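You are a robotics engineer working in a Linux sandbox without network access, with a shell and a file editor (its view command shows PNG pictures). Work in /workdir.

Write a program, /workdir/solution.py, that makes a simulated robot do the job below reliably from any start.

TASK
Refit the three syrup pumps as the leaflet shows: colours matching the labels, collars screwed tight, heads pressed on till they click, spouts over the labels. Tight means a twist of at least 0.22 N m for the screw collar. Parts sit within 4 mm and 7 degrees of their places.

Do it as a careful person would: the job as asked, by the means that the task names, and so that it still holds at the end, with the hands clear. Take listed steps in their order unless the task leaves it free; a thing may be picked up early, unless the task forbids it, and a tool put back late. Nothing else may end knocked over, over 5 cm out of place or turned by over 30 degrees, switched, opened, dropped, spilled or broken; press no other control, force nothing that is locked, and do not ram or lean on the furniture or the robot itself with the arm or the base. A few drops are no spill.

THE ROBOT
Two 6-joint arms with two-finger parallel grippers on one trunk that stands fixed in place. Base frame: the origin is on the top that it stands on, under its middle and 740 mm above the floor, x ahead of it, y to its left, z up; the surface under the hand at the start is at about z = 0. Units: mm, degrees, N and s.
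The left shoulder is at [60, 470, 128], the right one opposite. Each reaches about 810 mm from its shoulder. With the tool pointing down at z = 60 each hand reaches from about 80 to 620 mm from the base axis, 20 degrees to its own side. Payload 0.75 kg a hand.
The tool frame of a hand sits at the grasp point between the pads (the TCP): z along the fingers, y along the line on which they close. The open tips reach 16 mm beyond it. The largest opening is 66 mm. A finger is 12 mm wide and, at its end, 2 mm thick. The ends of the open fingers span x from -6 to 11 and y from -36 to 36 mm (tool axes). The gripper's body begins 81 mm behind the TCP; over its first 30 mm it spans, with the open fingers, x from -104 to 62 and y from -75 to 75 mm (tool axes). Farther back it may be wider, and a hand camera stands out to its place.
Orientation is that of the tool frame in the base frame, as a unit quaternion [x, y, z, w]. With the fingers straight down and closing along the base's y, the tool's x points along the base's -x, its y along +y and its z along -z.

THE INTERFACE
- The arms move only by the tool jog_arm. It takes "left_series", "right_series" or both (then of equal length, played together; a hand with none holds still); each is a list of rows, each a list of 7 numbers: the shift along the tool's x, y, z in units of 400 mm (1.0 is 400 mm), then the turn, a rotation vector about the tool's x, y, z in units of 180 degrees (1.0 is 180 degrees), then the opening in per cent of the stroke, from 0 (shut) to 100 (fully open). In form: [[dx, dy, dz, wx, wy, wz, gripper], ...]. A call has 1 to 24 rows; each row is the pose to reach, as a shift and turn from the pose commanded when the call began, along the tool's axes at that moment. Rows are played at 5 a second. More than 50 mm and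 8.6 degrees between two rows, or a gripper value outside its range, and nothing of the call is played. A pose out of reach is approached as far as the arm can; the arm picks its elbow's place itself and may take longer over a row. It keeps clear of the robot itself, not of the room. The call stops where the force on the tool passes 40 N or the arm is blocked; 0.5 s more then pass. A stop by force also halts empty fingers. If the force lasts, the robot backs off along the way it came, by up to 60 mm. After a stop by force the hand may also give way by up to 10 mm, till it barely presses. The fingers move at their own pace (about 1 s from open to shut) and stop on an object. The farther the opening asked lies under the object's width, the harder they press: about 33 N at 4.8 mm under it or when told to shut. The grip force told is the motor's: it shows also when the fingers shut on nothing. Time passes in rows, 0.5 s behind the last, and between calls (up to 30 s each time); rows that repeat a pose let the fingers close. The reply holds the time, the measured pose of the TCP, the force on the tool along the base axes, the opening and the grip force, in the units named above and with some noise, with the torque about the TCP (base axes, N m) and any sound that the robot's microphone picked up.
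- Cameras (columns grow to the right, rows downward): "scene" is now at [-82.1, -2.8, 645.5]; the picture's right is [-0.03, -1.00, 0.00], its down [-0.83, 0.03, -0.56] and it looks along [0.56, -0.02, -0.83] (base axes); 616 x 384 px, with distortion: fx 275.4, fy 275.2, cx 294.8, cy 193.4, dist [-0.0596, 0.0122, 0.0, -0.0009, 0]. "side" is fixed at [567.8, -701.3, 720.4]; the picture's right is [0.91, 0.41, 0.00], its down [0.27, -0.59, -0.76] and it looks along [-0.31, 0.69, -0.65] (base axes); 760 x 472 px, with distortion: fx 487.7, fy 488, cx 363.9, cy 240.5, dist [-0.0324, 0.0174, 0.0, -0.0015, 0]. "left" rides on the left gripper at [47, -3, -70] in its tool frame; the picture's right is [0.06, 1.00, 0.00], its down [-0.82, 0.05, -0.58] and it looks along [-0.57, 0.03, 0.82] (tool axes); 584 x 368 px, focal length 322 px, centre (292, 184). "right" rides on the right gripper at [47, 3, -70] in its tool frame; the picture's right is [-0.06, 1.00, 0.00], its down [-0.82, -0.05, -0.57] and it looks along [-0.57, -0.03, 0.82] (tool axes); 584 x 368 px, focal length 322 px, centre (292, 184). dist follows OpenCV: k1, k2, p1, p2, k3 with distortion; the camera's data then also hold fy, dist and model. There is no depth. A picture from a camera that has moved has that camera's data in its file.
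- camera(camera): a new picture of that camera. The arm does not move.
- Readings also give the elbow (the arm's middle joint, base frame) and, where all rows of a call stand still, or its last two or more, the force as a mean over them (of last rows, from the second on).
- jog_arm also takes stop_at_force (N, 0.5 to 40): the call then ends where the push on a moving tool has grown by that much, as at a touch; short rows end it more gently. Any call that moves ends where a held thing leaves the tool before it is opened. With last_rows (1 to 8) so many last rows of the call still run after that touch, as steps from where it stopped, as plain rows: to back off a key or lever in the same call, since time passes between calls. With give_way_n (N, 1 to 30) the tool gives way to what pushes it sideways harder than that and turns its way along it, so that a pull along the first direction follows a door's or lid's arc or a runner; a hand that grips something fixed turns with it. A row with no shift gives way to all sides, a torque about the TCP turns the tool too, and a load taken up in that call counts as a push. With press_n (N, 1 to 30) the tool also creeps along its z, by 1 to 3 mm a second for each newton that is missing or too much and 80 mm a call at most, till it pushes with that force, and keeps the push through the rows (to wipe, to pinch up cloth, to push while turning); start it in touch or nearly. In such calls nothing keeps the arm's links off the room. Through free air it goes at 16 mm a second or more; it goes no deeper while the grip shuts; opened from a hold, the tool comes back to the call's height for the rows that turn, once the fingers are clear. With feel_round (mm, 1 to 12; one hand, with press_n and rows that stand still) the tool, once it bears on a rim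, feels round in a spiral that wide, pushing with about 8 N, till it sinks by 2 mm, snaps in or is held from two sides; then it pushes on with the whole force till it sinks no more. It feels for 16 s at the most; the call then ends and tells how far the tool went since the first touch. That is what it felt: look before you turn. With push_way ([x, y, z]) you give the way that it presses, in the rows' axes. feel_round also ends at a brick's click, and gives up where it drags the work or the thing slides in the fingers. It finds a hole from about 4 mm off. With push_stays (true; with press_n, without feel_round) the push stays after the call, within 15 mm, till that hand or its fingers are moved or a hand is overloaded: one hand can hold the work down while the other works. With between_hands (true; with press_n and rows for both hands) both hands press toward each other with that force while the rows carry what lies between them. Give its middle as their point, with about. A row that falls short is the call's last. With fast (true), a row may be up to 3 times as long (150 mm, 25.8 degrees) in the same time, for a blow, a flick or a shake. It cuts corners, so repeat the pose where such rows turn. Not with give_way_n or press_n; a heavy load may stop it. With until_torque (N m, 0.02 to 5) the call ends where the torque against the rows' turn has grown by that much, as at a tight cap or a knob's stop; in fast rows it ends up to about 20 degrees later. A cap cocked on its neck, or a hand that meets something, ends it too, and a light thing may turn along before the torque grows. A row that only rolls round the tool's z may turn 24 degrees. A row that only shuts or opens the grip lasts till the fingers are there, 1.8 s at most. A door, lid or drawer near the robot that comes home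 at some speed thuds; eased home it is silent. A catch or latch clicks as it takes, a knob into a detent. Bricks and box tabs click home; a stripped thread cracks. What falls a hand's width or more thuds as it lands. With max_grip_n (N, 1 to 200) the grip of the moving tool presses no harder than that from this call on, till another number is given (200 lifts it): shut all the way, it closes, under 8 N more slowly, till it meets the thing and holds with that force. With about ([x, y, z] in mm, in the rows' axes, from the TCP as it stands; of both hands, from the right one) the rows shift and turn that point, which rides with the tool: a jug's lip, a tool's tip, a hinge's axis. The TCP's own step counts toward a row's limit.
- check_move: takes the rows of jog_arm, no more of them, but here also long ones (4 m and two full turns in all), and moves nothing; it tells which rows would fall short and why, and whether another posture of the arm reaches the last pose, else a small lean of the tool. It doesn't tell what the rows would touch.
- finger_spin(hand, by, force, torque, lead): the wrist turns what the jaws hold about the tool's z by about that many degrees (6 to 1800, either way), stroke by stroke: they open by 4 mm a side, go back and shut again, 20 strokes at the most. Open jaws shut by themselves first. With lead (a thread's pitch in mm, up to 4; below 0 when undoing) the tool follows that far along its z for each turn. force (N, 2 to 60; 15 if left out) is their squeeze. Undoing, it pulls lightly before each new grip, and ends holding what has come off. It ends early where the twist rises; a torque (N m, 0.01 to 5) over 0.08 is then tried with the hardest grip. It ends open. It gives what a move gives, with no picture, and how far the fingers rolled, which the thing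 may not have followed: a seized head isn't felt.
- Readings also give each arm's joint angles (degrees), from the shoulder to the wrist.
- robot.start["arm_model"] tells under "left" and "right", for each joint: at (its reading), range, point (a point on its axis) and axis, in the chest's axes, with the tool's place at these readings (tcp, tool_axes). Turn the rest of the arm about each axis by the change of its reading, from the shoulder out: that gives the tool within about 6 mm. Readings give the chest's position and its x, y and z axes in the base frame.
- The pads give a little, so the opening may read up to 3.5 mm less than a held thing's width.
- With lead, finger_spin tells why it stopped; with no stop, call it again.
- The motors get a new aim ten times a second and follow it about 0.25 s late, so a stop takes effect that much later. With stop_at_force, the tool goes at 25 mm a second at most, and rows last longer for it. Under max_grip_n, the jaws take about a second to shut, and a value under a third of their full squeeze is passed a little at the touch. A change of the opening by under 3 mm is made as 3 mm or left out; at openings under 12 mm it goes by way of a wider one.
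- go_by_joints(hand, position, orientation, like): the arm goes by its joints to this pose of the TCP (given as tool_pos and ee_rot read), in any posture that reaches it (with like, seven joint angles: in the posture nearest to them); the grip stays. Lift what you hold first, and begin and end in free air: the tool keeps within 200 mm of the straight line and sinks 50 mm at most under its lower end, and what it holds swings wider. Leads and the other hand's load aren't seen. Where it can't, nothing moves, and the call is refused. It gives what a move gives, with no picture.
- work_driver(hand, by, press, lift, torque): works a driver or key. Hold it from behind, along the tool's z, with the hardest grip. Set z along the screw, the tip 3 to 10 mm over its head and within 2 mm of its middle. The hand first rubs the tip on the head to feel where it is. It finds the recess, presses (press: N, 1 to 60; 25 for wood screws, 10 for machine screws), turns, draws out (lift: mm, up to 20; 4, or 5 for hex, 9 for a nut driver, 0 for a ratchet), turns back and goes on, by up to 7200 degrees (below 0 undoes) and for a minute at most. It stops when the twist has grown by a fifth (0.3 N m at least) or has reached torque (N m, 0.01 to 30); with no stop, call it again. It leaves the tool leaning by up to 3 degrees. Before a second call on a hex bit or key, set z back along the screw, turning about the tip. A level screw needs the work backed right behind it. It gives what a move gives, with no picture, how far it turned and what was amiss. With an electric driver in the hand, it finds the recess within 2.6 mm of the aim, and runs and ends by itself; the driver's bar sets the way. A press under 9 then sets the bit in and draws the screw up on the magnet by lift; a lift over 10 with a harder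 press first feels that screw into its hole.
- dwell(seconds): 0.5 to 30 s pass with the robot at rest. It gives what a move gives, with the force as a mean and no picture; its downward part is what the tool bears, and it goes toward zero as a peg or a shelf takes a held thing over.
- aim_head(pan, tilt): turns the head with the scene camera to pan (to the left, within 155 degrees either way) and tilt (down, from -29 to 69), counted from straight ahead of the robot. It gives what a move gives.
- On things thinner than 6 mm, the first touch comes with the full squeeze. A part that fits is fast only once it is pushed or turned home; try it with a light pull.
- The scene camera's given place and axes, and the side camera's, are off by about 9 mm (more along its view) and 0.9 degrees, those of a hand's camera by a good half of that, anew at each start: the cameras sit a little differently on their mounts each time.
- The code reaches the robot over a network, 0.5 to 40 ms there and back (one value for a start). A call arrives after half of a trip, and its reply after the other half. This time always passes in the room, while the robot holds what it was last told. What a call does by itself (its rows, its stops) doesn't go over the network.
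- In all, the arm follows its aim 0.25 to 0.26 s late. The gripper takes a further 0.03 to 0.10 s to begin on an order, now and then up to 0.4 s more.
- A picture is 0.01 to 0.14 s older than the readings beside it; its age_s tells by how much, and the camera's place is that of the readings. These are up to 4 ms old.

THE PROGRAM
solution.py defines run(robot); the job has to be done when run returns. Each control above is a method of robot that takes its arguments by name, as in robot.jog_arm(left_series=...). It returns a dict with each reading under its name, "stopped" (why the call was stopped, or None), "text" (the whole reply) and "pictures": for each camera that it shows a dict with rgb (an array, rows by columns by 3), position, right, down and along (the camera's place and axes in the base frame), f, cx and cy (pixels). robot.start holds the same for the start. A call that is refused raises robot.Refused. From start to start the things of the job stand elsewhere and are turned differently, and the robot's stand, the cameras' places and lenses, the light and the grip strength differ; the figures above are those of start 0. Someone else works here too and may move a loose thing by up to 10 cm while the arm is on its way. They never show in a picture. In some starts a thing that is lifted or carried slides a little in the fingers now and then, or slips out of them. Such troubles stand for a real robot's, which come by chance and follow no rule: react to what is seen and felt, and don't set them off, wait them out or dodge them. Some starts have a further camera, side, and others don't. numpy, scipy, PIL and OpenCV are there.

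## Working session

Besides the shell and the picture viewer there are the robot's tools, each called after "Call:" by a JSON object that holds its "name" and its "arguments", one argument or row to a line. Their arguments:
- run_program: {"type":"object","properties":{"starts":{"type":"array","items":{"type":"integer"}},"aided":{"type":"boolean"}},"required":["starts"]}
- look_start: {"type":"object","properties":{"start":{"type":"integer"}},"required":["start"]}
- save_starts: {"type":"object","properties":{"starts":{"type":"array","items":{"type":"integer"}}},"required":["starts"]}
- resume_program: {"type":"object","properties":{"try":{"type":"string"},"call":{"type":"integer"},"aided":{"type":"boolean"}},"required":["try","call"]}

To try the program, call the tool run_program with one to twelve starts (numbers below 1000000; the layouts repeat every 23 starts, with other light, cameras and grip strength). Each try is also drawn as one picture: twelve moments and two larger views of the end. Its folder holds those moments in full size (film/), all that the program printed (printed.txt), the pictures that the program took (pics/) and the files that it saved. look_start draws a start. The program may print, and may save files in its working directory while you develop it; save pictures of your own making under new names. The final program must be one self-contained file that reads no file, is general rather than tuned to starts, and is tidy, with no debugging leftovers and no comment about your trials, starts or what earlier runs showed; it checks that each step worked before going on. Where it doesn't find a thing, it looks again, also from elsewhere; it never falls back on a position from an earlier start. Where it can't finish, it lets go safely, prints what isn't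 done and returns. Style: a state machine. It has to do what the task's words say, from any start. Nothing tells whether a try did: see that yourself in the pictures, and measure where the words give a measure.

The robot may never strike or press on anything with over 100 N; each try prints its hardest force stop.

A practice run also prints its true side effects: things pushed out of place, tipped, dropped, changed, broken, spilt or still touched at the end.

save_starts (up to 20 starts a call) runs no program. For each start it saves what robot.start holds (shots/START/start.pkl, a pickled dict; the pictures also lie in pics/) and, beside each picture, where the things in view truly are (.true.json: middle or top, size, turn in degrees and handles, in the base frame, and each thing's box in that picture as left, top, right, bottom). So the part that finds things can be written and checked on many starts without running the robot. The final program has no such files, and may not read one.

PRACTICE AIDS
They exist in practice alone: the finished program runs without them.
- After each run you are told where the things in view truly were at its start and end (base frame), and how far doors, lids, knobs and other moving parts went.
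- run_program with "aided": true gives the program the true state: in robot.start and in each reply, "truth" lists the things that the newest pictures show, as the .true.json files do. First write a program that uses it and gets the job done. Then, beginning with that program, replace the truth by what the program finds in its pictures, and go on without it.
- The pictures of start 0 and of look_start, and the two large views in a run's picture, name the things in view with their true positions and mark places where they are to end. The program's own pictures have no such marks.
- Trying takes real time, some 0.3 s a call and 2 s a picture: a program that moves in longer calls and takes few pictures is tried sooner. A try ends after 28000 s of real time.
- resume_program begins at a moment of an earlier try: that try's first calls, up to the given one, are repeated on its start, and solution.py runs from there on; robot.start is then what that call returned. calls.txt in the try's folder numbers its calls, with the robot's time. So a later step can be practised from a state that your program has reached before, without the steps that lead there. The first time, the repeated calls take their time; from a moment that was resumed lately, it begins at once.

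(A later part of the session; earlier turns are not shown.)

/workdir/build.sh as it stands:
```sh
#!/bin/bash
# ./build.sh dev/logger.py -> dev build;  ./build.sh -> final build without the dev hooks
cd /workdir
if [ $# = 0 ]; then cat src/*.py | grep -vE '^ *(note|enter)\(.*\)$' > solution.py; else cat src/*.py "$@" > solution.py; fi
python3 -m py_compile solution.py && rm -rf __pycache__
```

Call:
{"name": "run_program", "arguments": {
  "starts": [90,91,92,93,94,95,96,97,98,99,100,101]
}}

```text
start 90: the program ran to its end; ended at 1122 s after 620 calls; force stops 0; side effects: none; picture: runs/030_start90/film.png
truly, at the start (base frame, mm): pump barrel middle [426.0, 417.0, 66.0], turned -97.0 degrees; pump spring middle [211.0, 384.0, 33.0], turned -63.0 degrees; orange plunger middle [185.0, 304.0, 31.0], turned -63.0 degrees; pump barrel middle [419.0, 357.0, 66.0], turned -97.0 degrees; pump spring middle [238.0, 331.0, 33.0], turned -63.0 degrees; green plunger middle [212.0, 250.0, 31.0], turned -63.0 degrees; pump barrel middle [412.0, 298.0, 66.0], turned -97.0 degrees; pump spring middle [265.0, 277.0, 33.0], turned -63.0 degrees; pink plunger middle [158.0, 357.0, 31.0], turned -63.0 degrees; screw collar middle [175.0, -175.0, 18.0], turned 120.0 degrees; orange pump head middle [312.0, -337.0, 12.0], turned -110.0 degrees; screw collar middle [91.0, -212.0, 18.0], turned 119.0 degrees; green pump head middle [351.0, -60.0, 12.0], turned -96.0 degrees; screw collar middle [153.0, -367.0, 18.0], turned 91.0 degrees; pink pump head middle [315.0, -227.0, 12.0], turned -37.0 degrees; drying stand middle [419.0, 357.0, 50.0], turned -97.0 degrees
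truly, at the end (base frame, mm): pump barrel middle [235.0, 140.0, 84.0], turned -150.0 degrees; pump spring middle [235.0, -40.0, 108.0], turned -59.0 degrees; orange plunger middle [235.0, 141.0, 154.0], turned -131.0 degrees; pump barrel middle [235.0, -40.0, 84.0], turned -148.0 degrees; pump spring middle [236.0, 50.0, 108.0], turned -94.0 degrees; green plunger middle [235.0, 50.0, 154.0], turned -85.0 degrees; pump barrel middle [235.0, 49.0, 84.0], turned -135.0 degrees; pump spring middle [236.0, 141.0, 108.0], turned -84.0 degrees; pink plunger middle [234.0, -41.0, 154.0], turned 54.0 degrees; screw collar middle [235.0, 140.0, 124.0], turned 112.0 degrees; orange pump head middle [217.0, 140.0, 181.0], turned -90.0 degrees; screw collar middle [235.0, 50.0, 124.0], turned 50.0 degrees; green pump head middle [217.0, 49.0, 181.0], turned -91.0 degrees; screw collar middle [235.0, -40.0, 124.0], turned -106.0 degrees; pink pump head middle [216.0, -40.0, 181.0], turned -91.0 degrees; drying stand middle [419.0, 358.0, 50.0], turned -97.0 degrees
carry: the left hand lost its load
approach: the orange plunger isn't where it was
approach: the orange plunger isn't where it was
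approach: the orange plunger isn't where it was
pick: the right hand lost its load
All three pumps are refitted.

start 91: the program ran to its end; ended at 996 s after 545 calls; force stops 0; side effects: none; picture: runs/030_start91/film.png
truly, at the start (base frame, mm): pump barrel middle [24.0, -251.0, 66.0], turned 102.0 degrees; pump spring middle [211.0, -361.0, 33.0], turned 97.0 degrees; orange plunger middle [263.0, -294.0, 31.0], turned 97.0 degrees; pump barrel middle [11.0, -192.0, 66.0], turned 102.0 degrees; pump spring middle [204.0, -302.0, 33.0], turned 97.0 degrees; green plunger middle [256.0, -235.0, 31.0], turned 97.0 degrees; pump barrel middle [-1.0, -134.0, 66.0], turned 102.0 degrees; pump spring middle [196.0, -242.0, 33.0], turned 97.0 degrees; pink plunger middle [271.0, -354.0, 31.0], turned 97.0 degrees; screw collar middle [293.0, 183.0, 18.0], turned -59.0 degrees; orange pump head middle [-10.0, 279.0, 12.0], turned 63.0 degrees; screw collar middle [207.0, 276.0, 18.0], turned -82.0 degrees; green pump head middle [73.0, 206.0, 12.0], turned 121.0 degrees; screw collar middle [284.0, 411.0, 18.0], turned -105.0 degrees; pink pump head middle [120.0, 272.0, 12.0], turned 86.0 degrees; syrup station middle [165.0, 0.0, 59.0], turned 90.0 degrees
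truly, at the end (base frame, mm): pump barrel middle [165.0, -89.0, 84.0], turned -48.0 degrees; pump spring middle [164.0, 90.0, 108.0], turned 97.0 degrees; orange plunger middle [165.0, -89.0, 154.0], turned 107.0 degrees; pump barrel middle [164.0, 1.0, 84.0], turned 93.0 degrees; pump spring middle [163.0, 1.0, 108.0], turned 150.0 degrees; green plunger middle [165.0, 1.0, 154.0], turned 136.0 degrees; pump barrel middle [164.0, 90.0, 84.0], turned 92.0 degrees; pump spring middle [166.0, -89.0, 108.0], turned 115.0 degrees; pink plunger middle [164.0, 90.0, 154.0], turned 154.0 degrees; screw collar middle [165.0, -90.0, 124.0], turned -85.0 degrees; orange pump head middle [183.0, -89.0, 181.0], turned 91.0 degrees; screw collar middle [165.0, 90.0, 124.0], turned 143.0 degrees; green pump head middle [183.0, 0.0, 181.0], turned 90.0 degrees; screw collar middle [165.0, 0.0, 124.0], turned -176.0 degrees; pink pump head middle [183.0, 90.0, 180.0], turned 90.0 degrees; peg board middle [232.0, -299.0, 13.0], turned 98.0 degrees
approach: the barrel isn't where it was
approach: the barrel isn't where it was
approach: the barrel isn't where it was
carry: the left hand lost its load
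All three pumps are refitted.

start 92: the program ran to its end; ended at 851 s after 501 calls; force stops 0; side effects: none; picture: runs/030_start92/film.png
truly, at the start (base frame, mm): pump barrel middle [393.0, 357.0, 66.0], turned -59.0 degrees; pump spring middle [133.0, 227.0, 33.0], turned -97.0 degrees; orange plunger middle [66.0, 175.0, 31.0], turned -97.0 degrees; pump barrel middle [424.0, 305.0, 66.0], turned -59.0 degrees; pump spring middle [126.0, 167.0, 33.0], turned -97.0 degrees; green plunger middle [59.0, 115.0, 31.0], turned -97.0 degrees; pump barrel middle [454.0, 253.0, 66.0], turned -59.0 degrees; pump spring middle [119.0, 108.0, 33.0], turned -97.0 degrees; pink plunger middle [73.0, 234.0, 31.0], turned -97.0 degrees; screw collar middle [218.0, -183.0, 18.0], turned 90.0 degrees; orange pump head middle [386.0, -273.0, 12.0], turned -115.0 degrees; screw collar middle [187.0, -302.0, 18.0], turned 107.0 degrees; green pump head middle [351.0, -123.0, 12.0], turned -85.0 degrees; screw collar middle [199.0, -422.0, 18.0], turned 125.0 degrees; pink pump head middle [287.0, -328.0, 12.0], turned -61.0 degrees; syrup station middle [235.0, 0.0, 59.0], turned -90.0 degrees
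truly, at the end (base frame, mm): pump barrel middle [235.0, 90.0, 84.0], turned -93.0 degrees; pump spring middle [236.0, 90.0, 108.0], turned -83.0 degrees; orange plunger middle [235.0, 89.0, 154.0], turned -71.0 degrees; pump barrel middle [234.0, -91.0, 84.0], turned -100.0 degrees; pump spring middle [234.0, -90.0, 108.0], turned -107.0 degrees; green plunger middle [234.0, -1.0, 154.0], turned -126.0 degrees; pump barrel middle [235.0, 0.0, 84.0], turned -127.0 degrees; pink plunger middle [234.0, -90.0, 154.0], turned -112.0 degrees; screw collar middle [235.0, 90.0, 124.0], turned 91.0 degrees; orange pump head middle [217.0, 90.0, 180.0], turned -90.0 degrees; screw collar middle [235.0, 0.0, 124.0], turned 71.0 degrees; green pump head middle [216.0, -1.0, 180.0], turned -90.0 degrees; screw collar middle [235.0, -90.0, 124.0], turned -54.0 degrees; pink pump head middle [216.0, -90.0, 180.0], turned -90.0 degrees; drying stand middle [421.0, 308.0, 50.0], turned -59.0 degrees; syrup vial middle [270.0, -780.0, 35.0], turned -90.0 degrees
All three pumps are refitted.

start 93: the program ran to its end; ended at 866 s after 529 calls; force stops 0; side effects: none; picture: runs/030_start93/film.png
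truly, at the start (base frame, mm): pump barrel middle [408.0, 223.0, 66.0], turned -71.0 degrees; pump spring middle [289.0, 372.0, 33.0], turned -91.0 degrees; orange plunger middle [228.0, 313.0, 31.0], turned -91.0 degrees; pump barrel middle [428.0, 166.0, 66.0], turned -71.0 degrees; pump spring middle [288.0, 312.0, 33.0], turned -91.0 degrees; green plunger middle [227.0, 253.0, 31.0], turned -91.0 degrees; pump barrel middle [447.0, 109.0, 66.0], turned -71.0 degrees; pump spring middle [287.0, 252.0, 33.0], turned -91.0 degrees; pink plunger middle [229.0, 373.0, 31.0], turned -91.0 degrees; screw collar middle [199.0, -225.0, 18.0], turned 81.0 degrees; orange pump head middle [417.0, -317.0, 12.0], turned -91.0 degrees; screw collar middle [80.0, -196.0, 18.0], turned 122.0 degrees; green pump head middle [356.0, -83.0, 12.0], turned -72.0 degrees; screw collar middle [90.0, -320.0, 18.0], turned 103.0 degrees; pink pump head middle [336.0, -252.0, 12.0], turned -44.0 degrees; syrup station middle [235.0, 0.0, 59.0], turned -90.0 degrees
truly, at the end (base frame, mm): pump barrel middle [235.0, 89.0, 84.0], turned -93.0 degrees; pump spring middle [234.0, -1.0, 108.0], turned -143.0 degrees; orange plunger middle [235.0, 89.0, 154.0], turned -120.0 degrees; pump barrel middle [234.0, -2.0, 84.0], turned -117.0 degrees; pump spring middle [235.0, 89.0, 108.0], turned -113.0 degrees; green plunger middle [234.0, -2.0, 154.0], turned -112.0 degrees; pump barrel middle [233.0, -92.0, 84.0], turned -126.0 degrees; pump spring middle [232.0, -92.0, 108.0], turned -108.0 degrees; pink plunger middle [232.0, -91.0, 154.0], turned -102.0 degrees; screw collar middle [234.0, -1.0, 124.0], turned 81.0 degrees; orange pump head middle [217.0, 89.0, 180.0], turned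 -90.0 degrees; screw collar middle [235.0, 89.0, 124.0], turned 143.0 degrees; green pump head middle [216.0, -2.0, 180.0], turned -91.0 degrees; screw collar middle [233.0, -91.0, 124.0], turned 156.0 degrees; pink pump head middle [214.0, -91.0, 180.0], turned -91.0 degrees; peg board middle [256.0, 315.0, 13.0], turned -91.0 degrees
pick: the left hand lost its load
approach: the green head needs another grasp
All three pumps are refitted.

start 94: the program ran to its end; ended at 913 s after 533 calls; force stops 0; side effects: none; picture: runs/030_start94/film.png
truly, at the start (base frame, mm): pump barrel middle [363.0, 240.0, 66.0], turned -59.0 degrees; pump spring middle [234.0, 360.0, 33.0], turned -82.0 degrees; orange plunger middle [183.0, 292.0, 31.0], turned -82.0 degrees; pump barrel middle [394.0, 189.0, 66.0], turned -59.0 degrees; pump spring middle [242.0, 301.0, 33.0], turned -82.0 degrees; green plunger middle [191.0, 233.0, 31.0], turned -82.0 degrees; pump barrel middle [425.0, 137.0, 66.0], turned -59.0 degrees; pump spring middle [251.0, 242.0, 33.0], turned -82.0 degrees; pink plunger middle [175.0, 352.0, 31.0], turned -82.0 degrees; screw collar middle [128.0, -205.0, 18.0], turned 78.0 degrees; orange pump head middle [355.0, -367.0, 12.0], turned -94.0 degrees; screw collar middle [206.0, -203.0, 18.0], turned 89.0 degrees; green pump head middle [301.0, -221.0, 12.0], turned -52.0 degrees; screw collar middle [100.0, -339.0, 18.0], turned 125.0 degrees; pink pump head middle [396.0, -253.0, 12.0], turned -98.0 degrees; drying stand middle [394.0, 189.0, 50.0], turned -59.0 degrees
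truly, at the end (base frame, mm): pump barrel middle [234.0, -90.0, 84.0], turned -90.0 degrees; pump spring middle [234.0, -90.0, 108.0], turned -112.0 degrees; orange plunger middle [234.0, 91.0, 154.0], turned -101.0 degrees; pump barrel middle [235.0, 1.0, 84.0], turned -89.0 degrees; pump spring middle [235.0, 1.0, 108.0], turned -109.0 degrees; green plunger middle [234.0, 1.0, 154.0], turned -99.0 degrees; pump barrel middle [234.0, 91.0, 84.0], turned -107.0 degrees; pump spring middle [234.0, 91.0, 108.0], turned -98.0 degrees; pink plunger middle [234.0, -90.0, 154.0], turned 108.0 degrees; screw collar middle [235.0, 1.0, 124.0], turned 67.0 degrees; orange pump head middle [216.0, 91.0, 180.0], turned -91.0 degrees; screw collar middle [235.0, 91.0, 124.0], turned 70.0 degrees; green pump head middle [216.0, 1.0, 180.0], turned -90.0 degrees; screw collar middle [235.0, -89.0, 124.0], turned -112.0 degrees; pink pump head middle [216.0, -89.0, 181.0], turned -91.0 degrees; peg board middle [211.0, 299.0, 13.0], turned -82.0 degrees
approach: the barrel isn't where it was
approach: the board isn't where it was
approach: the board isn't where it was
approach: the board isn't where it was
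approach: the board isn't where it was
approach: the board isn't where it was
approach: the board isn't where it was
All three pumps are refitted.

start 95: the program ran to its end; ended at 874 s after 492 calls; force stops 0; side effects: none; picture: runs/030_start95/film.png
truly, at the start (base frame, mm): pump barrel middle [445.0, 274.0, 66.0], turned -93.0 degrees; pump spring middle [295.0, 334.0, 33.0], turned -97.0 degrees; orange plunger middle [228.0, 282.0, 31.0], turned -97.0 degrees; pump barrel middle [442.0, 214.0, 66.0], turned -93.0 degrees; pump spring middle [287.0, 275.0, 33.0], turned -97.0 degrees; green plunger middle [220.0, 223.0, 31.0], turned -97.0 degrees; pump barrel middle [439.0, 154.0, 66.0], turned -93.0 degrees; pump spring middle [279.0, 215.0, 33.0], turned -97.0 degrees; pink plunger middle [235.0, 342.0, 31.0], turned -97.0 degrees; screw collar middle [92.0, -93.0, 18.0], turned 113.0 degrees; orange pump head middle [303.0, -400.0, 12.0], turned -121.0 degrees; screw collar middle [213.0, -266.0, 18.0], turned 90.0 degrees; green pump head middle [355.0, -230.0, 12.0], turned -84.0 degrees; screw collar middle [178.0, -359.0, 18.0], turned 80.0 degrees; pink pump head middle [289.0, -286.0, 12.0], turned -79.0 degrees; syrup station middle [235.0, 0.0, 59.0], turned -90.0 degrees
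truly, at the end (base frame, mm): pump barrel middle [233.0, -90.0, 84.0], turned -141.0 degrees; pump spring middle [235.0, 89.0, 108.0], turned -134.0 degrees; orange plunger middle [235.0, 89.0, 154.0], turned -110.0 degrees; pump barrel middle [234.0, -1.0, 84.0], turned -124.0 degrees; pump spring middle [233.0, -1.0, 108.0], turned -135.0 degrees; green plunger middle [234.0, -1.0, 154.0], turned -111.0 degrees; pump barrel middle [235.0, 90.0, 84.0], turned -144.0 degrees; pump spring middle [234.0, -90.0, 108.0], turned -115.0 degrees; pink plunger middle [234.0, -91.0, 154.0], turned -117.0 degrees; screw collar middle [235.0, 89.0, 124.0], turned 93.0 degrees; orange pump head middle [217.0, 90.0, 180.0], turned -91.0 degrees; screw collar middle [234.0, -1.0, 124.0], turned 98.0 degrees; green pump head middle [216.0, -1.0, 181.0], turned -90.0 degrees; screw collar middle [234.0, -91.0, 124.0], turned -80.0 degrees; pink pump head middle [216.0, -91.0, 181.0], turned -90.0 degrees; peg board middle [257.0, 280.0, 13.0], turned -96.0 degrees
All three pumps are refitted.

start 96: the program ran to its end; ended at 842 s after 500 calls; force stops 0; side effects: none; picture: runs/030_start96/film.png
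truly, at the start (base frame, mm): pump barrel middle [341.0, 394.0, 66.0], turned -80.0 degrees; pump spring middle [188.0, 318.0, 33.0], turned -87.0 degrees; orange plunger middle [131.0, 255.0, 31.0], turned -87.0 degrees; pump barrel middle [351.0, 335.0, 66.0], turned -80.0 degrees; pump spring middle [191.0, 258.0, 33.0], turned -87.0 degrees; green plunger middle [134.0, 195.0, 31.0], turned -87.0 degrees; pump barrel middle [362.0, 276.0, 66.0], turned -80.0 degrees; pump spring middle [194.0, 199.0, 33.0], turned -87.0 degrees; pink plunger middle [128.0, 315.0, 31.0], turned -87.0 degrees; screw collar middle [140.0, -133.0, 18.0], turned 120.0 degrees; orange pump head middle [324.0, -402.0, 12.0], turned -84.0 degrees; screw collar middle [103.0, -253.0, 18.0], turned 96.0 degrees; green pump head middle [278.0, -221.0, 12.0], turned -82.0 degrees; screw collar middle [189.0, -245.0, 18.0], turned 116.0 degrees; pink pump head middle [213.0, -327.0, 12.0], turned -36.0 degrees; drying stand middle [351.0, 335.0, 50.0], turned -80.0 degrees
truly, at the end (base frame, mm): pump barrel middle [235.0, 0.0, 84.0], turned -146.0 degrees; pump spring middle [234.0, -90.0, 108.0], turned -24.0 degrees; orange plunger middle [236.0, 89.0, 154.0], turned 160.0 degrees; pump barrel middle [235.0, -90.0, 84.0], turned -127.0 degrees; pump spring middle [235.0, 90.0, 108.0], turned 39.0 degrees; green plunger middle [235.0, 0.0, 154.0], turned -86.0 degrees; pump barrel middle [236.0, 90.0, 84.0], turned 40.0 degrees; pump spring middle [236.0, 0.0, 108.0], turned -100.0 degrees; pink plunger middle [235.0, -91.0, 154.0], turned 39.0 degrees; screw collar middle [235.0, 90.0, 124.0], turned 117.0 degrees; orange pump head middle [217.0, 89.0, 181.0], turned -89.0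 degrees; screw collar middle [235.0, -90.0, 124.0], turned -27.0 degrees; green pump head middle [217.0, 0.0, 180.0], turned -90.0 degrees; screw collar middle [235.0, 0.0, 124.0], turned 116.0 degrees; pink pump head middle [217.0, -91.0, 180.0], turned -90.0 degrees; drying stand middle [346.0, 336.0, 50.0], turned -81.0 degrees
All three pumps are refitted.

start 97: the program ran to its end; ended at 959 s after 544 calls; force stops 0; side effects: none; picture: runs/030_start97/film.png
truly, at the start (base frame, mm): pump barrel middle [415.0, 375.0, 66.0], turned -111.0 degrees; pump spring middle [242.0, 349.0, 33.0], turned -100.0 degrees; orange plunger middle [173.0, 300.0, 31.0], turned -100.0 degrees; pump barrel middle [393.0, 319.0, 66.0], turned -111.0 degrees; pump spring middle [232.0, 290.0, 33.0], turned -100.0 degrees; green plunger middle [162.0, 241.0, 31.0], turned -100.0 degrees; pump barrel middle [371.0, 263.0, 66.0], turned -111.0 degrees; pump spring middle [221.0, 231.0, 33.0], turned -100.0 degrees; pink plunger middle [183.0, 359.0, 31.0], turned -100.0 degrees; screw collar middle [116.0, -108.0, 18.0], turned 116.0 degrees; orange pump head middle [254.0, -399.0, 12.0], turned -94.0 degrees; screw collar middle [210.0, -246.0, 18.0], turned 92.0 degrees; green pump head middle [327.0, -204.0, 12.0], turned -95.0 degrees; screw collar middle [82.0, -258.0, 18.0], turned 100.0 degrees; pink pump head middle [243.0, -324.0, 12.0], turned -70.0 degrees; syrup station middle [235.0, 0.0, 59.0], turned -90.0 degrees
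truly, at the end (base frame, mm): pump barrel middle [234.0, 1.0, 84.0], turned -172.0 degrees; pump spring middle [236.0, -89.0, 108.0], turned -121.0 degrees; orange plunger middle [234.0, 91.0, 154.0], turned 28.0 degrees; pump barrel middle [236.0, -88.0, 84.0], turned -160.0 degrees; pump spring middle [233.0, 1.0, 108.0], turned -114.0 degrees; green plunger middle [234.0, 1.0, 154.0], turned -103.0 degrees; pump barrel middle [234.0, 91.0, 84.0], turned -82.0 degrees; pump spring middle [234.0, 91.0, 108.0], turned -55.0 degrees; pink plunger middle [236.0, -88.0, 154.0], turned 99.0 degrees; screw collar middle [234.0, 92.0, 124.0], turned -179.0 degrees; orange pump head middle [216.0, 91.0, 180.0], turned -90.0 degrees; screw collar middle [234.0, 2.0, 124.0], turned 105.0 degrees; green pump head middle [216.0, 1.0, 181.0], turned -89.0 degrees; screw collar middle [235.0, -88.0, 124.0], turned -28.0 degrees; pink pump head middle [218.0, -88.0, 181.0], turned -90.0 degrees; drying stand middle [393.0, 317.0, 50.0], turned -111.0 degrees
pick: the left hand lost its load
All three pumps are refitted.

start 98: the program ran to its end; ended at 948 s after 534 calls; force stops 0; side effects: none; picture: runs/030_start98/film.png
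truly, at the start (base frame, mm): pump barrel middle [404.0, 369.0, 66.0], turned -76.0 degrees; pump spring middle [212.0, 370.0, 33.0], turned -69.0 degrees; orange plunger middle [178.0, 293.0, 31.0], turned -69.0 degrees; pump barrel middle [418.0, 311.0, 66.0], turned -76.0 degrees; pump spring middle [234.0, 314.0, 33.0], turned -69.0 degrees; green plunger middle [200.0, 237.0, 31.0], turned -69.0 degrees; pump barrel middle [433.0, 252.0, 66.0], turned -76.0 degrees; pump spring middle [256.0, 259.0, 33.0], turned -69.0 degrees; pink plunger middle [156.0, 348.0, 31.0], turned -69.0 degrees; screw collar middle [100.0, -222.0, 18.0], turned 103.0 degrees; orange pump head middle [281.0, -408.0, 12.0], turned -144.0 degrees; screw collar middle [219.0, -211.0, 18.0], turned 75.0 degrees; green pump head middle [323.0, -190.0, 12.0], turned -76.0 degrees; screw collar middle [164.0, -342.0, 18.0], turned 62.0 degrees; pink pump head middle [433.0, -211.0, 12.0], turned -92.0 degrees; drying stand middle [418.0, 311.0, 50.0], turned -76.0 degrees
truly, at the end (base frame, mm): pump barrel middle [235.0, 91.0, 84.0], turned -118.0 degrees; pump spring middle [236.0, -89.0, 108.0], turned 3.0 degrees; orange plunger middle [234.0, 91.0, 154.0], turned -1.0 degrees; pump barrel middle [235.0, 1.0, 84.0], turned -115.0 degrees; pump spring middle [237.0, 0.0, 108.0], turned -100.0 degrees; green plunger middle [236.0, 0.0, 154.0], turned -71.0 degrees; pump spring middle [235.0, 90.0, 108.0], turned -92.0 degrees; pink plunger middle [235.0, -90.0, 154.0], turned 37.0 degrees; screw collar middle [235.0, 0.0, 124.0], turned -13.0 degrees; orange pump head middle [216.0, 91.0, 180.0], turned -91.0 degrees; screw collar middle [235.0, 90.0, 124.0], turned 57.0 degrees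; green pump head middle [218.0, 0.0, 181.0], turned -90.0 degrees; screw collar middle [235.0, -90.0, 124.0], turned -169.0 degrees; pink pump head middle [217.0, -90.0, 181.0], turned -90.0 degrees; drying stand middle [417.0, 311.0, 50.0], turned -76.0 degrees; peg board middle [203.0, 306.0, 13.0], turned -68.0 degrees
approach: the barrel isn't where it was
carry: the right hand lost its load
All three pumps are refitted.

start 99: the program ran to its end; ended at 892 s after 505 calls; force stops 0; side effects: none; picture: runs/030_start99/film.png
truly, at the start (base frame, mm): pump barrel middle [442.0, 313.0, 66.0], turned -84.0 degrees; pump spring middle [167.0, 347.0, 33.0], turned -73.0 degrees; orange plunger middle [127.0, 272.0, 31.0], turned -73.0 degrees; pump barrel middle [448.0, 253.0, 66.0], turned -84.0 degrees; pump spring middle [184.0, 289.0, 33.0], turned -73.0 degrees; green plunger middle [144.0, 214.0, 31.0], turned -73.0 degrees; pump barrel middle [454.0, 194.0, 66.0], turned -84.0 degrees; pump spring middle [201.0, 232.0, 33.0], turned -73.0 degrees; pink plunger middle [109.0, 329.0, 31.0], turned -73.0 degrees; screw collar middle [119.0, -117.0, 18.0], turned 100.0 degrees; orange pump head middle [386.0, -331.0, 12.0], turned -149.0 degrees; screw collar middle [191.0, -233.0, 18.0], turned 102.0 degrees; green pump head middle [358.0, -96.0, 12.0], turned -120.0 degrees; screw collar middle [91.0, -315.0, 18.0], turned 62.0 degrees; pink pump head middle [194.0, -338.0, 12.0], turned -72.0 degrees; drying stand middle [448.0, 253.0, 50.0], turned -84.0 degrees
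truly, at the end (base frame, mm): pump barrel middle [234.0, -92.0, 84.0], turned -131.0 degrees; pump spring middle [235.0, -92.0, 108.0], turned 33.0 degrees; orange plunger middle [236.0, 89.0, 154.0], turned 36.0 degrees; pump barrel middle [235.0, -2.0, 84.0], turned -84.0 degrees; pump spring middle [235.0, -2.0, 108.0], turned -2.0 degrees; green plunger middle [235.0, -2.0, 154.0], turned -72.0 degrees; pump barrel middle [236.0, 89.0, 84.0], turned -144.0 degrees; pump spring middle [237.0, 88.0, 108.0], turned -85.0 degrees; pink plunger middle [234.0, -92.0, 154.0], turned 67.0 degrees; screw collar middle [235.0, 89.0, 124.0], turned 70.0 degrees; orange pump head middle [218.0, 89.0, 181.0], turned -91.0 degrees; screw collar middle [234.0, -1.0, 124.0], turned 64.0 degrees; green pump head middle [217.0, -2.0, 180.0], turned -91.0 degrees; screw collar middle [234.0, -91.0, 124.0], turned -121.0 degrees; pink pump head middle [216.0, -91.0, 181.0], turned -91.0 degrees; drying stand middle [443.0, 255.0, 50.0], turned -84.0 degrees
All three pumps are refitted.

start 100: the program ran to its end; ended at 837 s after 478 calls; force stops 0; side effects: none; picture: runs/030_start100/film.png
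truly, at the start (base frame, mm): pump barrel middle [427.0, 316.0, 66.0], turned -124.0 degrees; pump spring middle [234.0, 376.0, 33.0], turned -80.0 degrees; orange plunger middle [185.0, 307.0, 31.0], turned -80.0 degrees; pump barrel middle [394.0, 266.0, 66.0], turned -124.0 degrees; pump spring middle [244.0, 317.0, 33.0], turned -80.0 degrees; green plunger middle [195.0, 248.0, 31.0], turned -80.0 degrees; pump barrel middle [361.0, 216.0, 66.0], turned -124.0 degrees; pump spring middle [254.0, 258.0, 33.0], turned -80.0 degrees; pink plunger middle [175.0, 366.0, 31.0], turned -80.0 degrees; screw collar middle [212.0, -213.0, 18.0], turned 122.0 degrees; orange pump head middle [350.0, -371.0, 12.0], turned -114.0 degrees; screw collar middle [78.0, -271.0, 18.0], turned 58.0 degrees; green pump head middle [353.0, -152.0, 12.0], turned -67.0 degrees; screw collar middle [181.0, -419.0, 18.0], turned 111.0 degrees; pink pump head middle [378.0, -219.0, 12.0], turned -78.0 degrees; drying stand middle [394.0, 266.0, 50.0], turned -124.0 degrees
truly, at the end (base frame, mm): pump barrel middle [235.0, 0.0, 84.0], turned -178.0 degrees; pump spring middle [235.0, -90.0, 108.0], turned -100.0 degrees; orange plunger middle [235.0, 90.0, 154.0], turned -12.0 degrees; pump barrel middle [235.0, -90.0, 84.0], turned -172.0 degrees; pump spring middle [235.0, 90.0, 108.0], turned -94.0 degrees; green plunger middle [235.0, 0.0, 154.0], turned -90.0 degrees; pump barrel middle [235.0, 91.0, 84.0], turned -155.0 degrees; pump spring middle [235.0, 0.0, 108.0], turned -106.0 degrees; pink plunger middle [235.0, -90.0, 154.0], turned 109.0 degrees; screw collar middle [235.0, 90.0, 124.0], turned 103.0 degrees; orange pump head middle [217.0, 91.0, 180.0], turned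 -90.0 degrees; screw collar middle [235.0, 0.0, 124.0], turned 148.0 degrees; green pump head middle [217.0, 0.0, 180.0], turned -90.0 degrees; screw collar middle [235.0, -90.0, 124.0], turned -1.0 degrees; pink pump head middle [217.0, -90.0, 180.0], turned -90.0 degrees; drying stand middle [391.0, 268.0, 50.0], turned -123.0 degrees
approach: the right arm didn't get there: out of reach
All three pumps are refitted.

start 101: the program ran to its end; ended at 783 s after 463 calls; force stops 0; side effects: none; picture: runs/030_start101/film.png
truly, at the start (base frame, mm): pump barrel middle [395.0, 270.0, 66.0], turned -75.0 degrees; pump spring middle [196.0, 387.0, 33.0], turned -55.0 degrees; orange plunger middle [181.0, 304.0, 31.0], turned -55.0 degrees; pump barrel middle [411.0, 212.0, 66.0], turned -75.0 degrees; pump spring middle [230.0, 338.0, 33.0], turned -55.0 degrees; green plunger middle [215.0, 255.0, 31.0], turned -55.0 degrees; pump barrel middle [427.0, 154.0, 66.0], turned -75.0 degrees; pump spring middle [264.0, 289.0, 33.0], turned -55.0 degrees; pink plunger middle [146.0, 353.0, 31.0], turned -55.0 degrees; screw collar middle [96.0, -179.0, 18.0], turned 59.0 degrees; orange pump head middle [417.0, -363.0, 12.0], turned -143.0 degrees; screw collar middle [183.0, -316.0, 18.0], turned 85.0 degrees; green pump head middle [248.0, -192.0, 12.0], turned -126.0 degrees; screw collar middle [108.0, -308.0, 18.0], turned 56.0 degrees; pink pump head middle [296.0, -259.0, 12.0], turned -81.0 degrees; drying stand middle [411.0, 212.0, 50.0], turned -75.0 degrees
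truly, at the end (base frame, mm): pump barrel middle [235.0, 90.0, 84.0], turned -115.0 degrees; pump spring middle [234.0, -90.0, 108.0], turned 34.0 degrees; orange plunger middle [235.0, 90.0, 154.0], turned 32.0 degrees; pump barrel middle [234.0, -90.0, 84.0], turned -110.0 degrees; pump spring middle [236.0, -1.0, 108.0], turned -74.0 degrees; green plunger middle [235.0, 0.0, 154.0], turned -41.0 degrees; pump barrel middle [235.0, 0.0, 84.0], turned -135.0 degrees; pump spring middle [235.0, 89.0, 108.0], turned -78.0 degrees; pink plunger middle [234.0, -90.0, 154.0], turned 70.0 degrees; screw collar middle [235.0, 90.0, 124.0], turned 52.0 degrees; orange pump head middle [217.0, 90.0, 180.0], turned -90.0 degrees; screw collar middle [235.0, 0.0, 124.0], turned 11.0 degrees; green pump head middle [217.0, 0.0, 181.0], turned -90.0 degrees; screw collar middle [235.0, -90.0, 124.0], turned -74.0 degrees; pink pump head middle [216.0, -90.0, 180.0], turned -90.0 degrees; peg board middle [203.0, 323.0, 13.0], turned -55.0 degrees
All three pumps are refitted.
```

View /workdir/runs/030_start92/film.png

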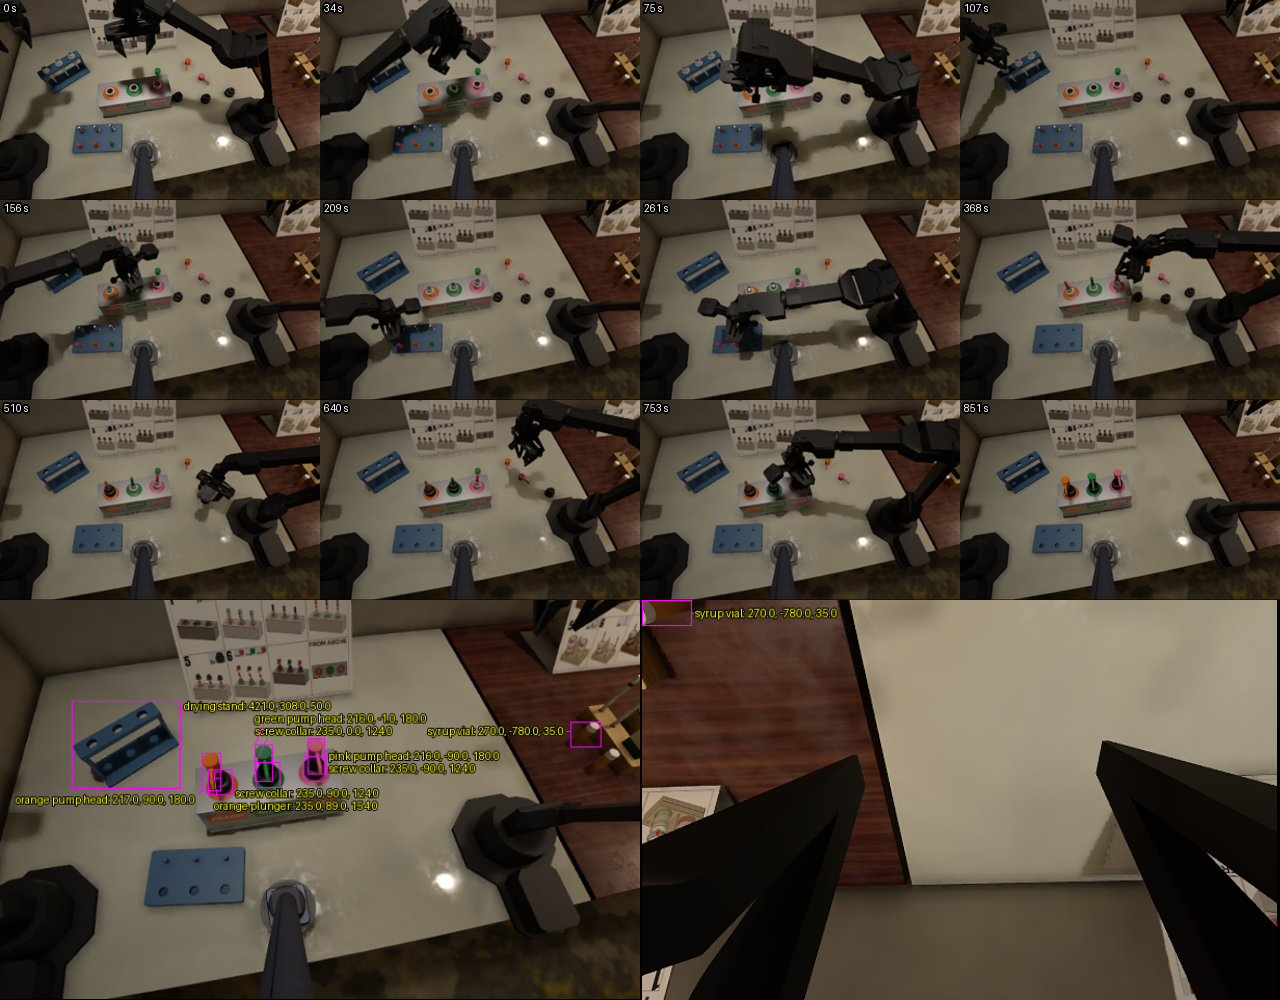

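View /workdir/runs/030_start94/film.png

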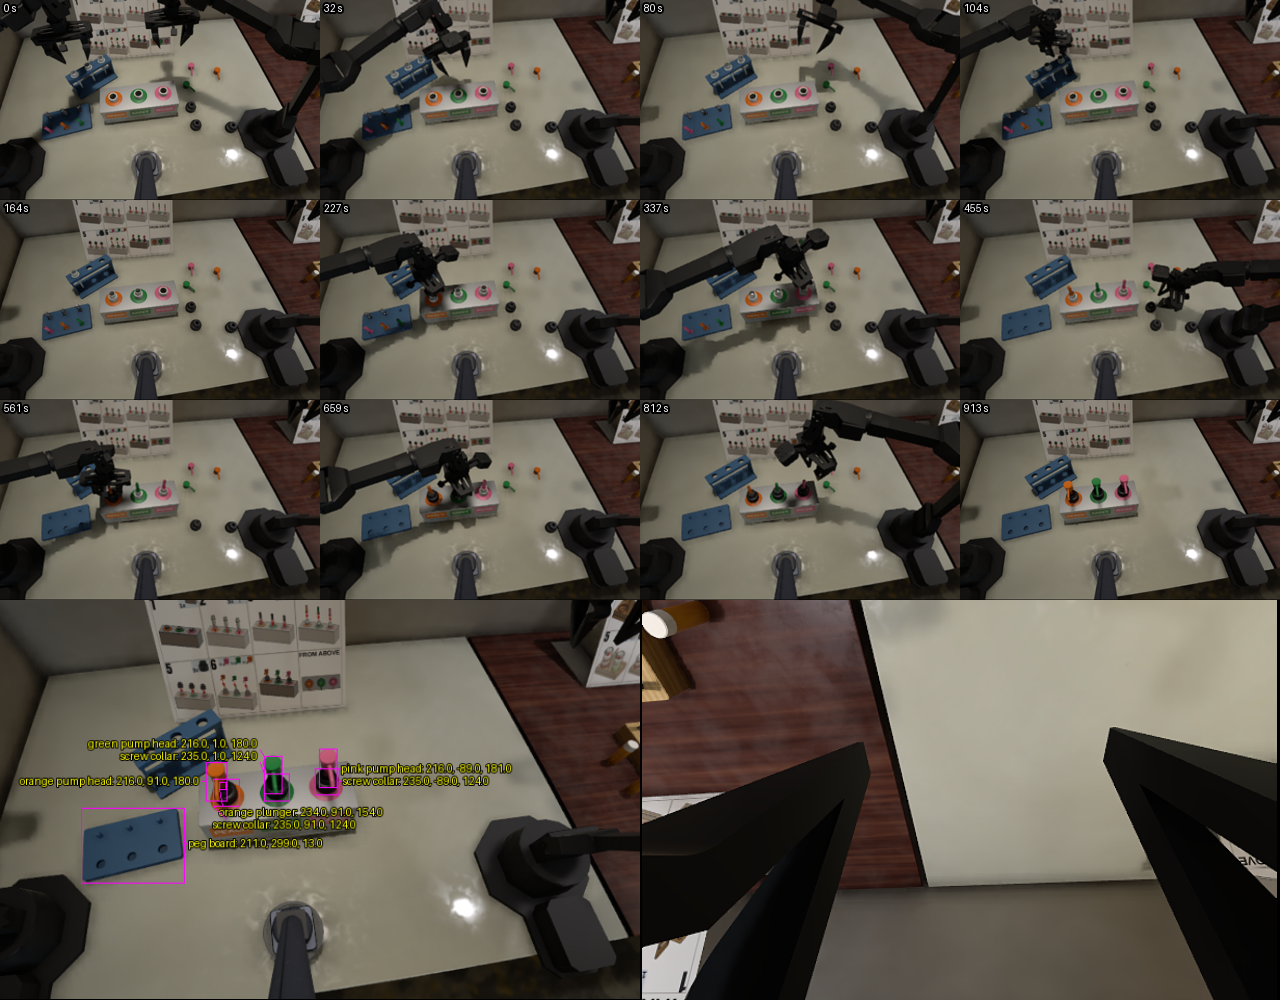

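```bash
cd /workdir; cp solution.py old/solution_030.py; cp -r src old/src_030; ls runs/030_start94 runs/030_start94/pics | head -60; head -30 runs/030_start94/calls.txt
```

```text
runs/030_start94:
calls.txt
film
film.png
pics
printed.txt
solution.py

runs/030_start94/pics:
000_left.json
000_left.png
000_right.json
000_right.png
000_scene.json
000_scene.png
000_side.json
000_side.png
004_scene.json
004_scene.png
006_left.json
006_left.png
009_left.json
009_left.png
011_left.json
011_left.png
013_left.json
013_left.png
016_left.json
016_left.png
018_left.json
018_left.png
020_left.json
020_left.png
023_left.json
023_left.png
025_left.json
025_left.png
028_left.json
028_left.png
030_left.json
030_left.png
034_left.json
034_left.png
036_left.json
036_left.png
039_left.json
039_left.png
045_right.json
045_right.png
047_right.json
047_right.png
049_right.json
049_right.png
052_right.json
052_right.png
054_right.json
054_right.png
057_right.json
057_right.png
059_right.json
1 3.0 s jog_arm
2 6.6 s jog_arm
3 6.6 s camera
4 10.8 s jog_arm
5 10.8 s camera
6 13.0 s jog_arm
7 13.1 s camera
8 15.0 s jog_arm
9 15.1 s camera
10 17.6 s jog_arm
11 17.6 s camera
12 19.5 s jog_arm
13 19.5 s camera
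14 22.0 s jog_arm
15 22.0 s camera
16 24.5 s jog_arm
17 24.5 s camera
18 26.8 s jog_arm
19 26.8 s camera
20 28.7 s jog_arm
21 28.7 s camera
22 31.6 s jog_arm
23 31.6 s camera
24 33.5 s jog_arm
25 33.5 s camera
26 38.3 s jog_arm
27 40.6 s jog_arm
28 40.7 s camera
29 42.5 s jog_arm
30 42.6 s camera
```

```bash
cd /workdir; ./build.sh dev/logger.py; cat dev/nt
```

```text
#!/bin/bash
# nt RUN FROM TO [extra filter]
awk -v a=$2 -v b=$3 '$1>=a && $1<=b' /workdir/runs/$1/notes.txt | grep -v "== \(grasp\|carry\|insert\|release\|check\|approach\|choose\)${4:+\\|$4}" | cut -c1-${W:-140}
```

Call:
{"name": "run_program", "arguments": {
  "starts": [94,90,91,98],
  "aided": true
}}

```text
start 94: the program ran to its end; ended at 881 s after 519 calls; force stops 0; side effects: none; picture: runs/031_start94/film.png
truly, at the start (base frame, mm): pump barrel middle [363.0, 240.0, 66.0], turned -59.0 degrees; pump spring middle [234.0, 360.0, 33.0], turned -82.0 degrees; orange plunger middle [183.0, 292.0, 31.0], turned -82.0 degrees; pump barrel middle [394.0, 189.0, 66.0], turned -59.0 degrees; pump spring middle [242.0, 301.0, 33.0], turned -82.0 degrees; green plunger middle [191.0, 233.0, 31.0], turned -82.0 degrees; pump barrel middle [425.0, 137.0, 66.0], turned -59.0 degrees; pump spring middle [251.0, 242.0, 33.0], turned -82.0 degrees; pink plunger middle [175.0, 352.0, 31.0], turned -82.0 degrees; screw collar middle [128.0, -205.0, 18.0], turned 78.0 degrees; orange pump head middle [355.0, -367.0, 12.0], turned -94.0 degrees; screw collar middle [206.0, -203.0, 18.0], turned 89.0 degrees; green pump head middle [301.0, -221.0, 12.0], turned -52.0 degrees; screw collar middle [100.0, -339.0, 18.0], turned 125.0 degrees; pink pump head middle [396.0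, -253.0, 12.0], turned -98.0 degrees; drying stand middle [394.0, 189.0, 50.0], turned -59.0 degrees
truly, at the end (base frame, mm): pump barrel middle [234.0, 91.0, 84.0], turned -96.0 degrees; pump spring middle [234.0, 1.0, 108.0], turned -118.0 degrees; orange plunger middle [234.0, 90.0, 154.0], turned -101.0 degrees; pump barrel middle [234.0, -89.0, 84.0], turned -101.0 degrees; pump spring middle [234.0, -89.0, 108.0], turned -95.0 degrees; green plunger middle [235.0, 1.0, 154.0], turned -90.0 degrees; pump barrel middle [235.0, 1.0, 84.0], turned -103.0 degrees; pump spring middle [234.0, 90.0, 108.0], turned -88.0 degrees; pink plunger middle [235.0, -89.0, 154.0], turned 108.0 degrees; screw collar middle [235.0, 0.0, 124.0], turned 29.0 degrees; orange pump head middle [216.0, 90.0, 180.0], turned -90.0 degrees; screw collar middle [235.0, 90.0, 124.0], turned 81.0 degrees; green pump head middle [217.0, 1.0, 180.0], turned -90.0 degrees; screw collar middle [235.0, -90.0, 124.0], turned -113.0 degrees; pink pump head middle [217.0, -89.0, 180.0], turned -90.0 degrees; peg board middle [212.0, 299.0, 13.0], turned -82.0 degrees
approach: the board isn't where it was
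approach: the board isn't where it was
approach: the board isn't where it was
approach: the board isn't where it was
approach: the board isn't where it was
approach: the board isn't where it was
All three pumps are refitted.
calls 519 real 675 cpu 53

start 90: the program ran to its end; ended at 858 s after 509 calls; force stops 0; side effects: none; picture: runs/031_start90/film.png
truly, at the start (base frame, mm): pump barrel middle [426.0, 417.0, 66.0], turned -97.0 degrees; pump spring middle [211.0, 384.0, 33.0], turned -63.0 degrees; orange plunger middle [185.0, 304.0, 31.0], turned -63.0 degrees; pump barrel middle [419.0, 357.0, 66.0], turned -97.0 degrees; pump spring middle [238.0, 331.0, 33.0], turned -63.0 degrees; green plunger middle [212.0, 250.0, 31.0], turned -63.0 degrees; pump barrel middle [412.0, 298.0, 66.0], turned -97.0 degrees; pump spring middle [265.0, 277.0, 33.0], turned -63.0 degrees; pink plunger middle [158.0, 357.0, 31.0], turned -63.0 degrees; screw collar middle [175.0, -175.0, 18.0], turned 120.0 degrees; orange pump head middle [312.0, -337.0, 12.0], turned -110.0 degrees; screw collar middle [91.0, -212.0, 18.0], turned 119.0 degrees; green pump head middle [351.0, -60.0, 12.0], turned -96.0 degrees; screw collar middle [153.0, -367.0, 18.0], turned 91.0 degrees; pink pump head middle [315.0, -227.0, 12.0], turned -37.0 degrees; drying stand middle [419.0, 357.0, 50.0], turned -97.0 degrees
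truly, at the end (base frame, mm): pump barrel middle [235.0, 140.0, 84.0], turned -151.0 degrees; pump spring middle [234.0, -40.0, 108.0], turned -69.0 degrees; orange plunger middle [235.0, 140.0, 154.0], turned 22.0 degrees; pump barrel middle [235.0, -40.0, 84.0], turned -149.0 degrees; pump spring middle [236.0, 49.0, 108.0], turned -92.0 degrees; green plunger middle [236.0, 49.0, 154.0], turned -85.0 degrees; pump barrel middle [235.0, 50.0, 84.0], turned -125.0 degrees; pump spring middle [234.0, 141.0, 108.0], turned -84.0 degrees; pink plunger middle [235.0, -40.0, 154.0], turned 52.0 degrees; screw collar middle [235.0, 140.0, 124.0], turned 127.0 degrees; orange pump head middle [216.0, 141.0, 181.0], turned -90.0 degrees; screw collar middle [235.0, 50.0, 124.0], turned 47.0 degrees; green pump head middle [217.0, 49.0, 180.0], turned -90.0 degrees; screw collar middle [235.0, -40.0, 124.0], turned -123.0 degrees; pink pump head middle [216.0, -40.0, 180.0], turned -90.0 degrees; drying stand middle [413.0, 356.0, 50.0], turned -97.0 degrees
All three pumps are refitted.
calls 509 real 687 cpu 43

start 91: the program ran to its end; ended at 964 s after 534 calls; force stops 0; side effects: none; picture: runs/031_start91/film.png
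truly, at the start (base frame, mm): pump barrel middle [24.0, -251.0, 66.0], turned 102.0 degrees; pump spring middle [211.0, -361.0, 33.0], turned 97.0 degrees; orange plunger middle [263.0, -294.0, 31.0], turned 97.0 degrees; pump barrel middle [11.0, -192.0, 66.0], turned 102.0 degrees; pump spring middle [204.0, -302.0, 33.0], turned 97.0 degrees; green plunger middle [256.0, -235.0, 31.0], turned 97.0 degrees; pump barrel middle [-1.0, -134.0, 66.0], turned 102.0 degrees; pump spring middle [196.0, -242.0, 33.0], turned 97.0 degrees; pink plunger middle [271.0, -354.0, 31.0], turned 97.0 degrees; screw collar middle [293.0, 183.0, 18.0], turned -59.0 degrees; orange pump head middle [-10.0, 279.0, 12.0], turned 63.0 degrees; screw collar middle [207.0, 276.0, 18.0], turned -82.0 degrees; green pump head middle [73.0, 206.0, 12.0], turned 121.0 degrees; screw collar middle [284.0, 411.0, 18.0], turned -105.0 degrees; pink pump head middle [120.0, 272.0, 12.0], turned 86.0 degrees; syrup station middle [165.0, 0.0, 59.0], turned 90.0 degrees
truly, at the end (base frame, mm): pump barrel middle [166.0, 0.0, 84.0], turned -149.0 degrees; pump spring middle [164.0, 90.0, 108.0], turned 96.0 degrees; orange plunger middle [164.0, -90.0, 154.0], turned 139.0 degrees; pump barrel middle [164.0, 90.0, 84.0], turned -1.0 degrees; pump spring middle [166.0, -1.0, 108.0], turned 120.0 degrees; green plunger middle [166.0, 0.0, 154.0], turned 126.0 degrees; pump barrel middle [164.0, -90.0, 84.0], turned 118.0 degrees; pump spring middle [164.0, -89.0, 108.0], turned 117.0 degrees; pink plunger middle [164.0, 90.0, 154.0], turned 139.0 degrees; screw collar middle [165.0, 0.0, 124.0], turned -105.0 degrees; orange pump head middle [182.0, -90.0, 181.0], turned 90.0 degrees;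 screw collar middle [165.0, 90.0, 124.0], turned -111.0 degrees; green pump head middle [184.0, 0.0, 180.0], turned 90.0 degrees; screw collar middle [165.0, -90.0, 124.0], turned -160.0 degrees; pink pump head middle [183.0, 89.0, 180.0], turned 90.0 degrees; peg board middle [230.0, -300.0, 13.0], turned 97.0 degrees
set_down: the left hand lost its load
All three pumps are refitted.
calls 534 real 762 cpu 92

start 98: the program ran to its end; ended at 946 s after 534 calls; force stops 0; side effects: none; picture: runs/031_start98/film.png
truly, at the start (base frame, mm): pump barrel middle [404.0, 369.0, 66.0], turned -76.0 degrees; pump spring middle [212.0, 370.0, 33.0], turned -69.0 degrees; orange plunger middle [178.0, 293.0, 31.0], turned -69.0 degrees; pump barrel middle [418.0, 311.0, 66.0], turned -76.0 degrees; pump spring middle [234.0, 314.0, 33.0], turned -69.0 degrees; green plunger middle [200.0, 237.0, 31.0], turned -69.0 degrees; pump barrel middle [433.0, 252.0, 66.0], turned -76.0 degrees; pump spring middle [256.0, 259.0, 33.0], turned -69.0 degrees; pink plunger middle [156.0, 348.0, 31.0], turned -69.0 degrees; screw collar middle [100.0, -222.0, 18.0], turned 103.0 degrees; orange pump head middle [281.0, -408.0, 12.0], turned -144.0 degrees; screw collar middle [219.0, -211.0, 18.0], turned 75.0 degrees; green pump head middle [323.0, -190.0, 12.0], turned -76.0 degrees; screw collar middle [164.0, -342.0, 18.0], turned 62.0 degrees; pink pump head middle [433.0, -211.0, 12.0], turned -92.0 degrees; drying stand middle [418.0, 311.0, 50.0], turned -76.0 degrees
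truly, at the end (base frame, mm): pump barrel middle [234.0, 90.0, 84.0], turned -125.0 degrees; pump spring middle [235.0, -89.0, 108.0], turned 7.0 degrees; orange plunger middle [235.0, 90.0, 154.0], turned 2.0 degrees; pump barrel middle [236.0, -89.0, 84.0], turned -120.0 degrees; pump spring middle [235.0, 0.0, 108.0], turned -95.0 degrees; green plunger middle [235.0, 1.0, 154.0], turned -125.0 degrees; pump spring middle [234.0, 90.0, 108.0], turned -89.0 degrees; pink plunger middle [235.0, -89.0, 154.0], turned 50.0 degrees; screw collar middle [235.0, 1.0, 124.0], turned 44.0 degrees; orange pump head middle [216.0, 90.0, 180.0], turned -90.0 degrees; screw collar middle [235.0, 91.0, 124.0], turned 61.0 degrees; green pump head middle [217.0, 0.0, 180.0], turned -89.0 degrees; screw collar middle [235.0, -89.0, 124.0], turned -69.0 degrees; pink pump head middle [217.0, -89.0, 180.0], turned -90.0 degrees; drying stand middle [417.0, 316.0, 50.0], turned -75.0 degrees; peg board middle [203.0, 306.0, 13.0], turned -68.0 degrees
carry: the left hand lost its load
All three pumps are refitted.
calls 534 real 720 cpu 53
```

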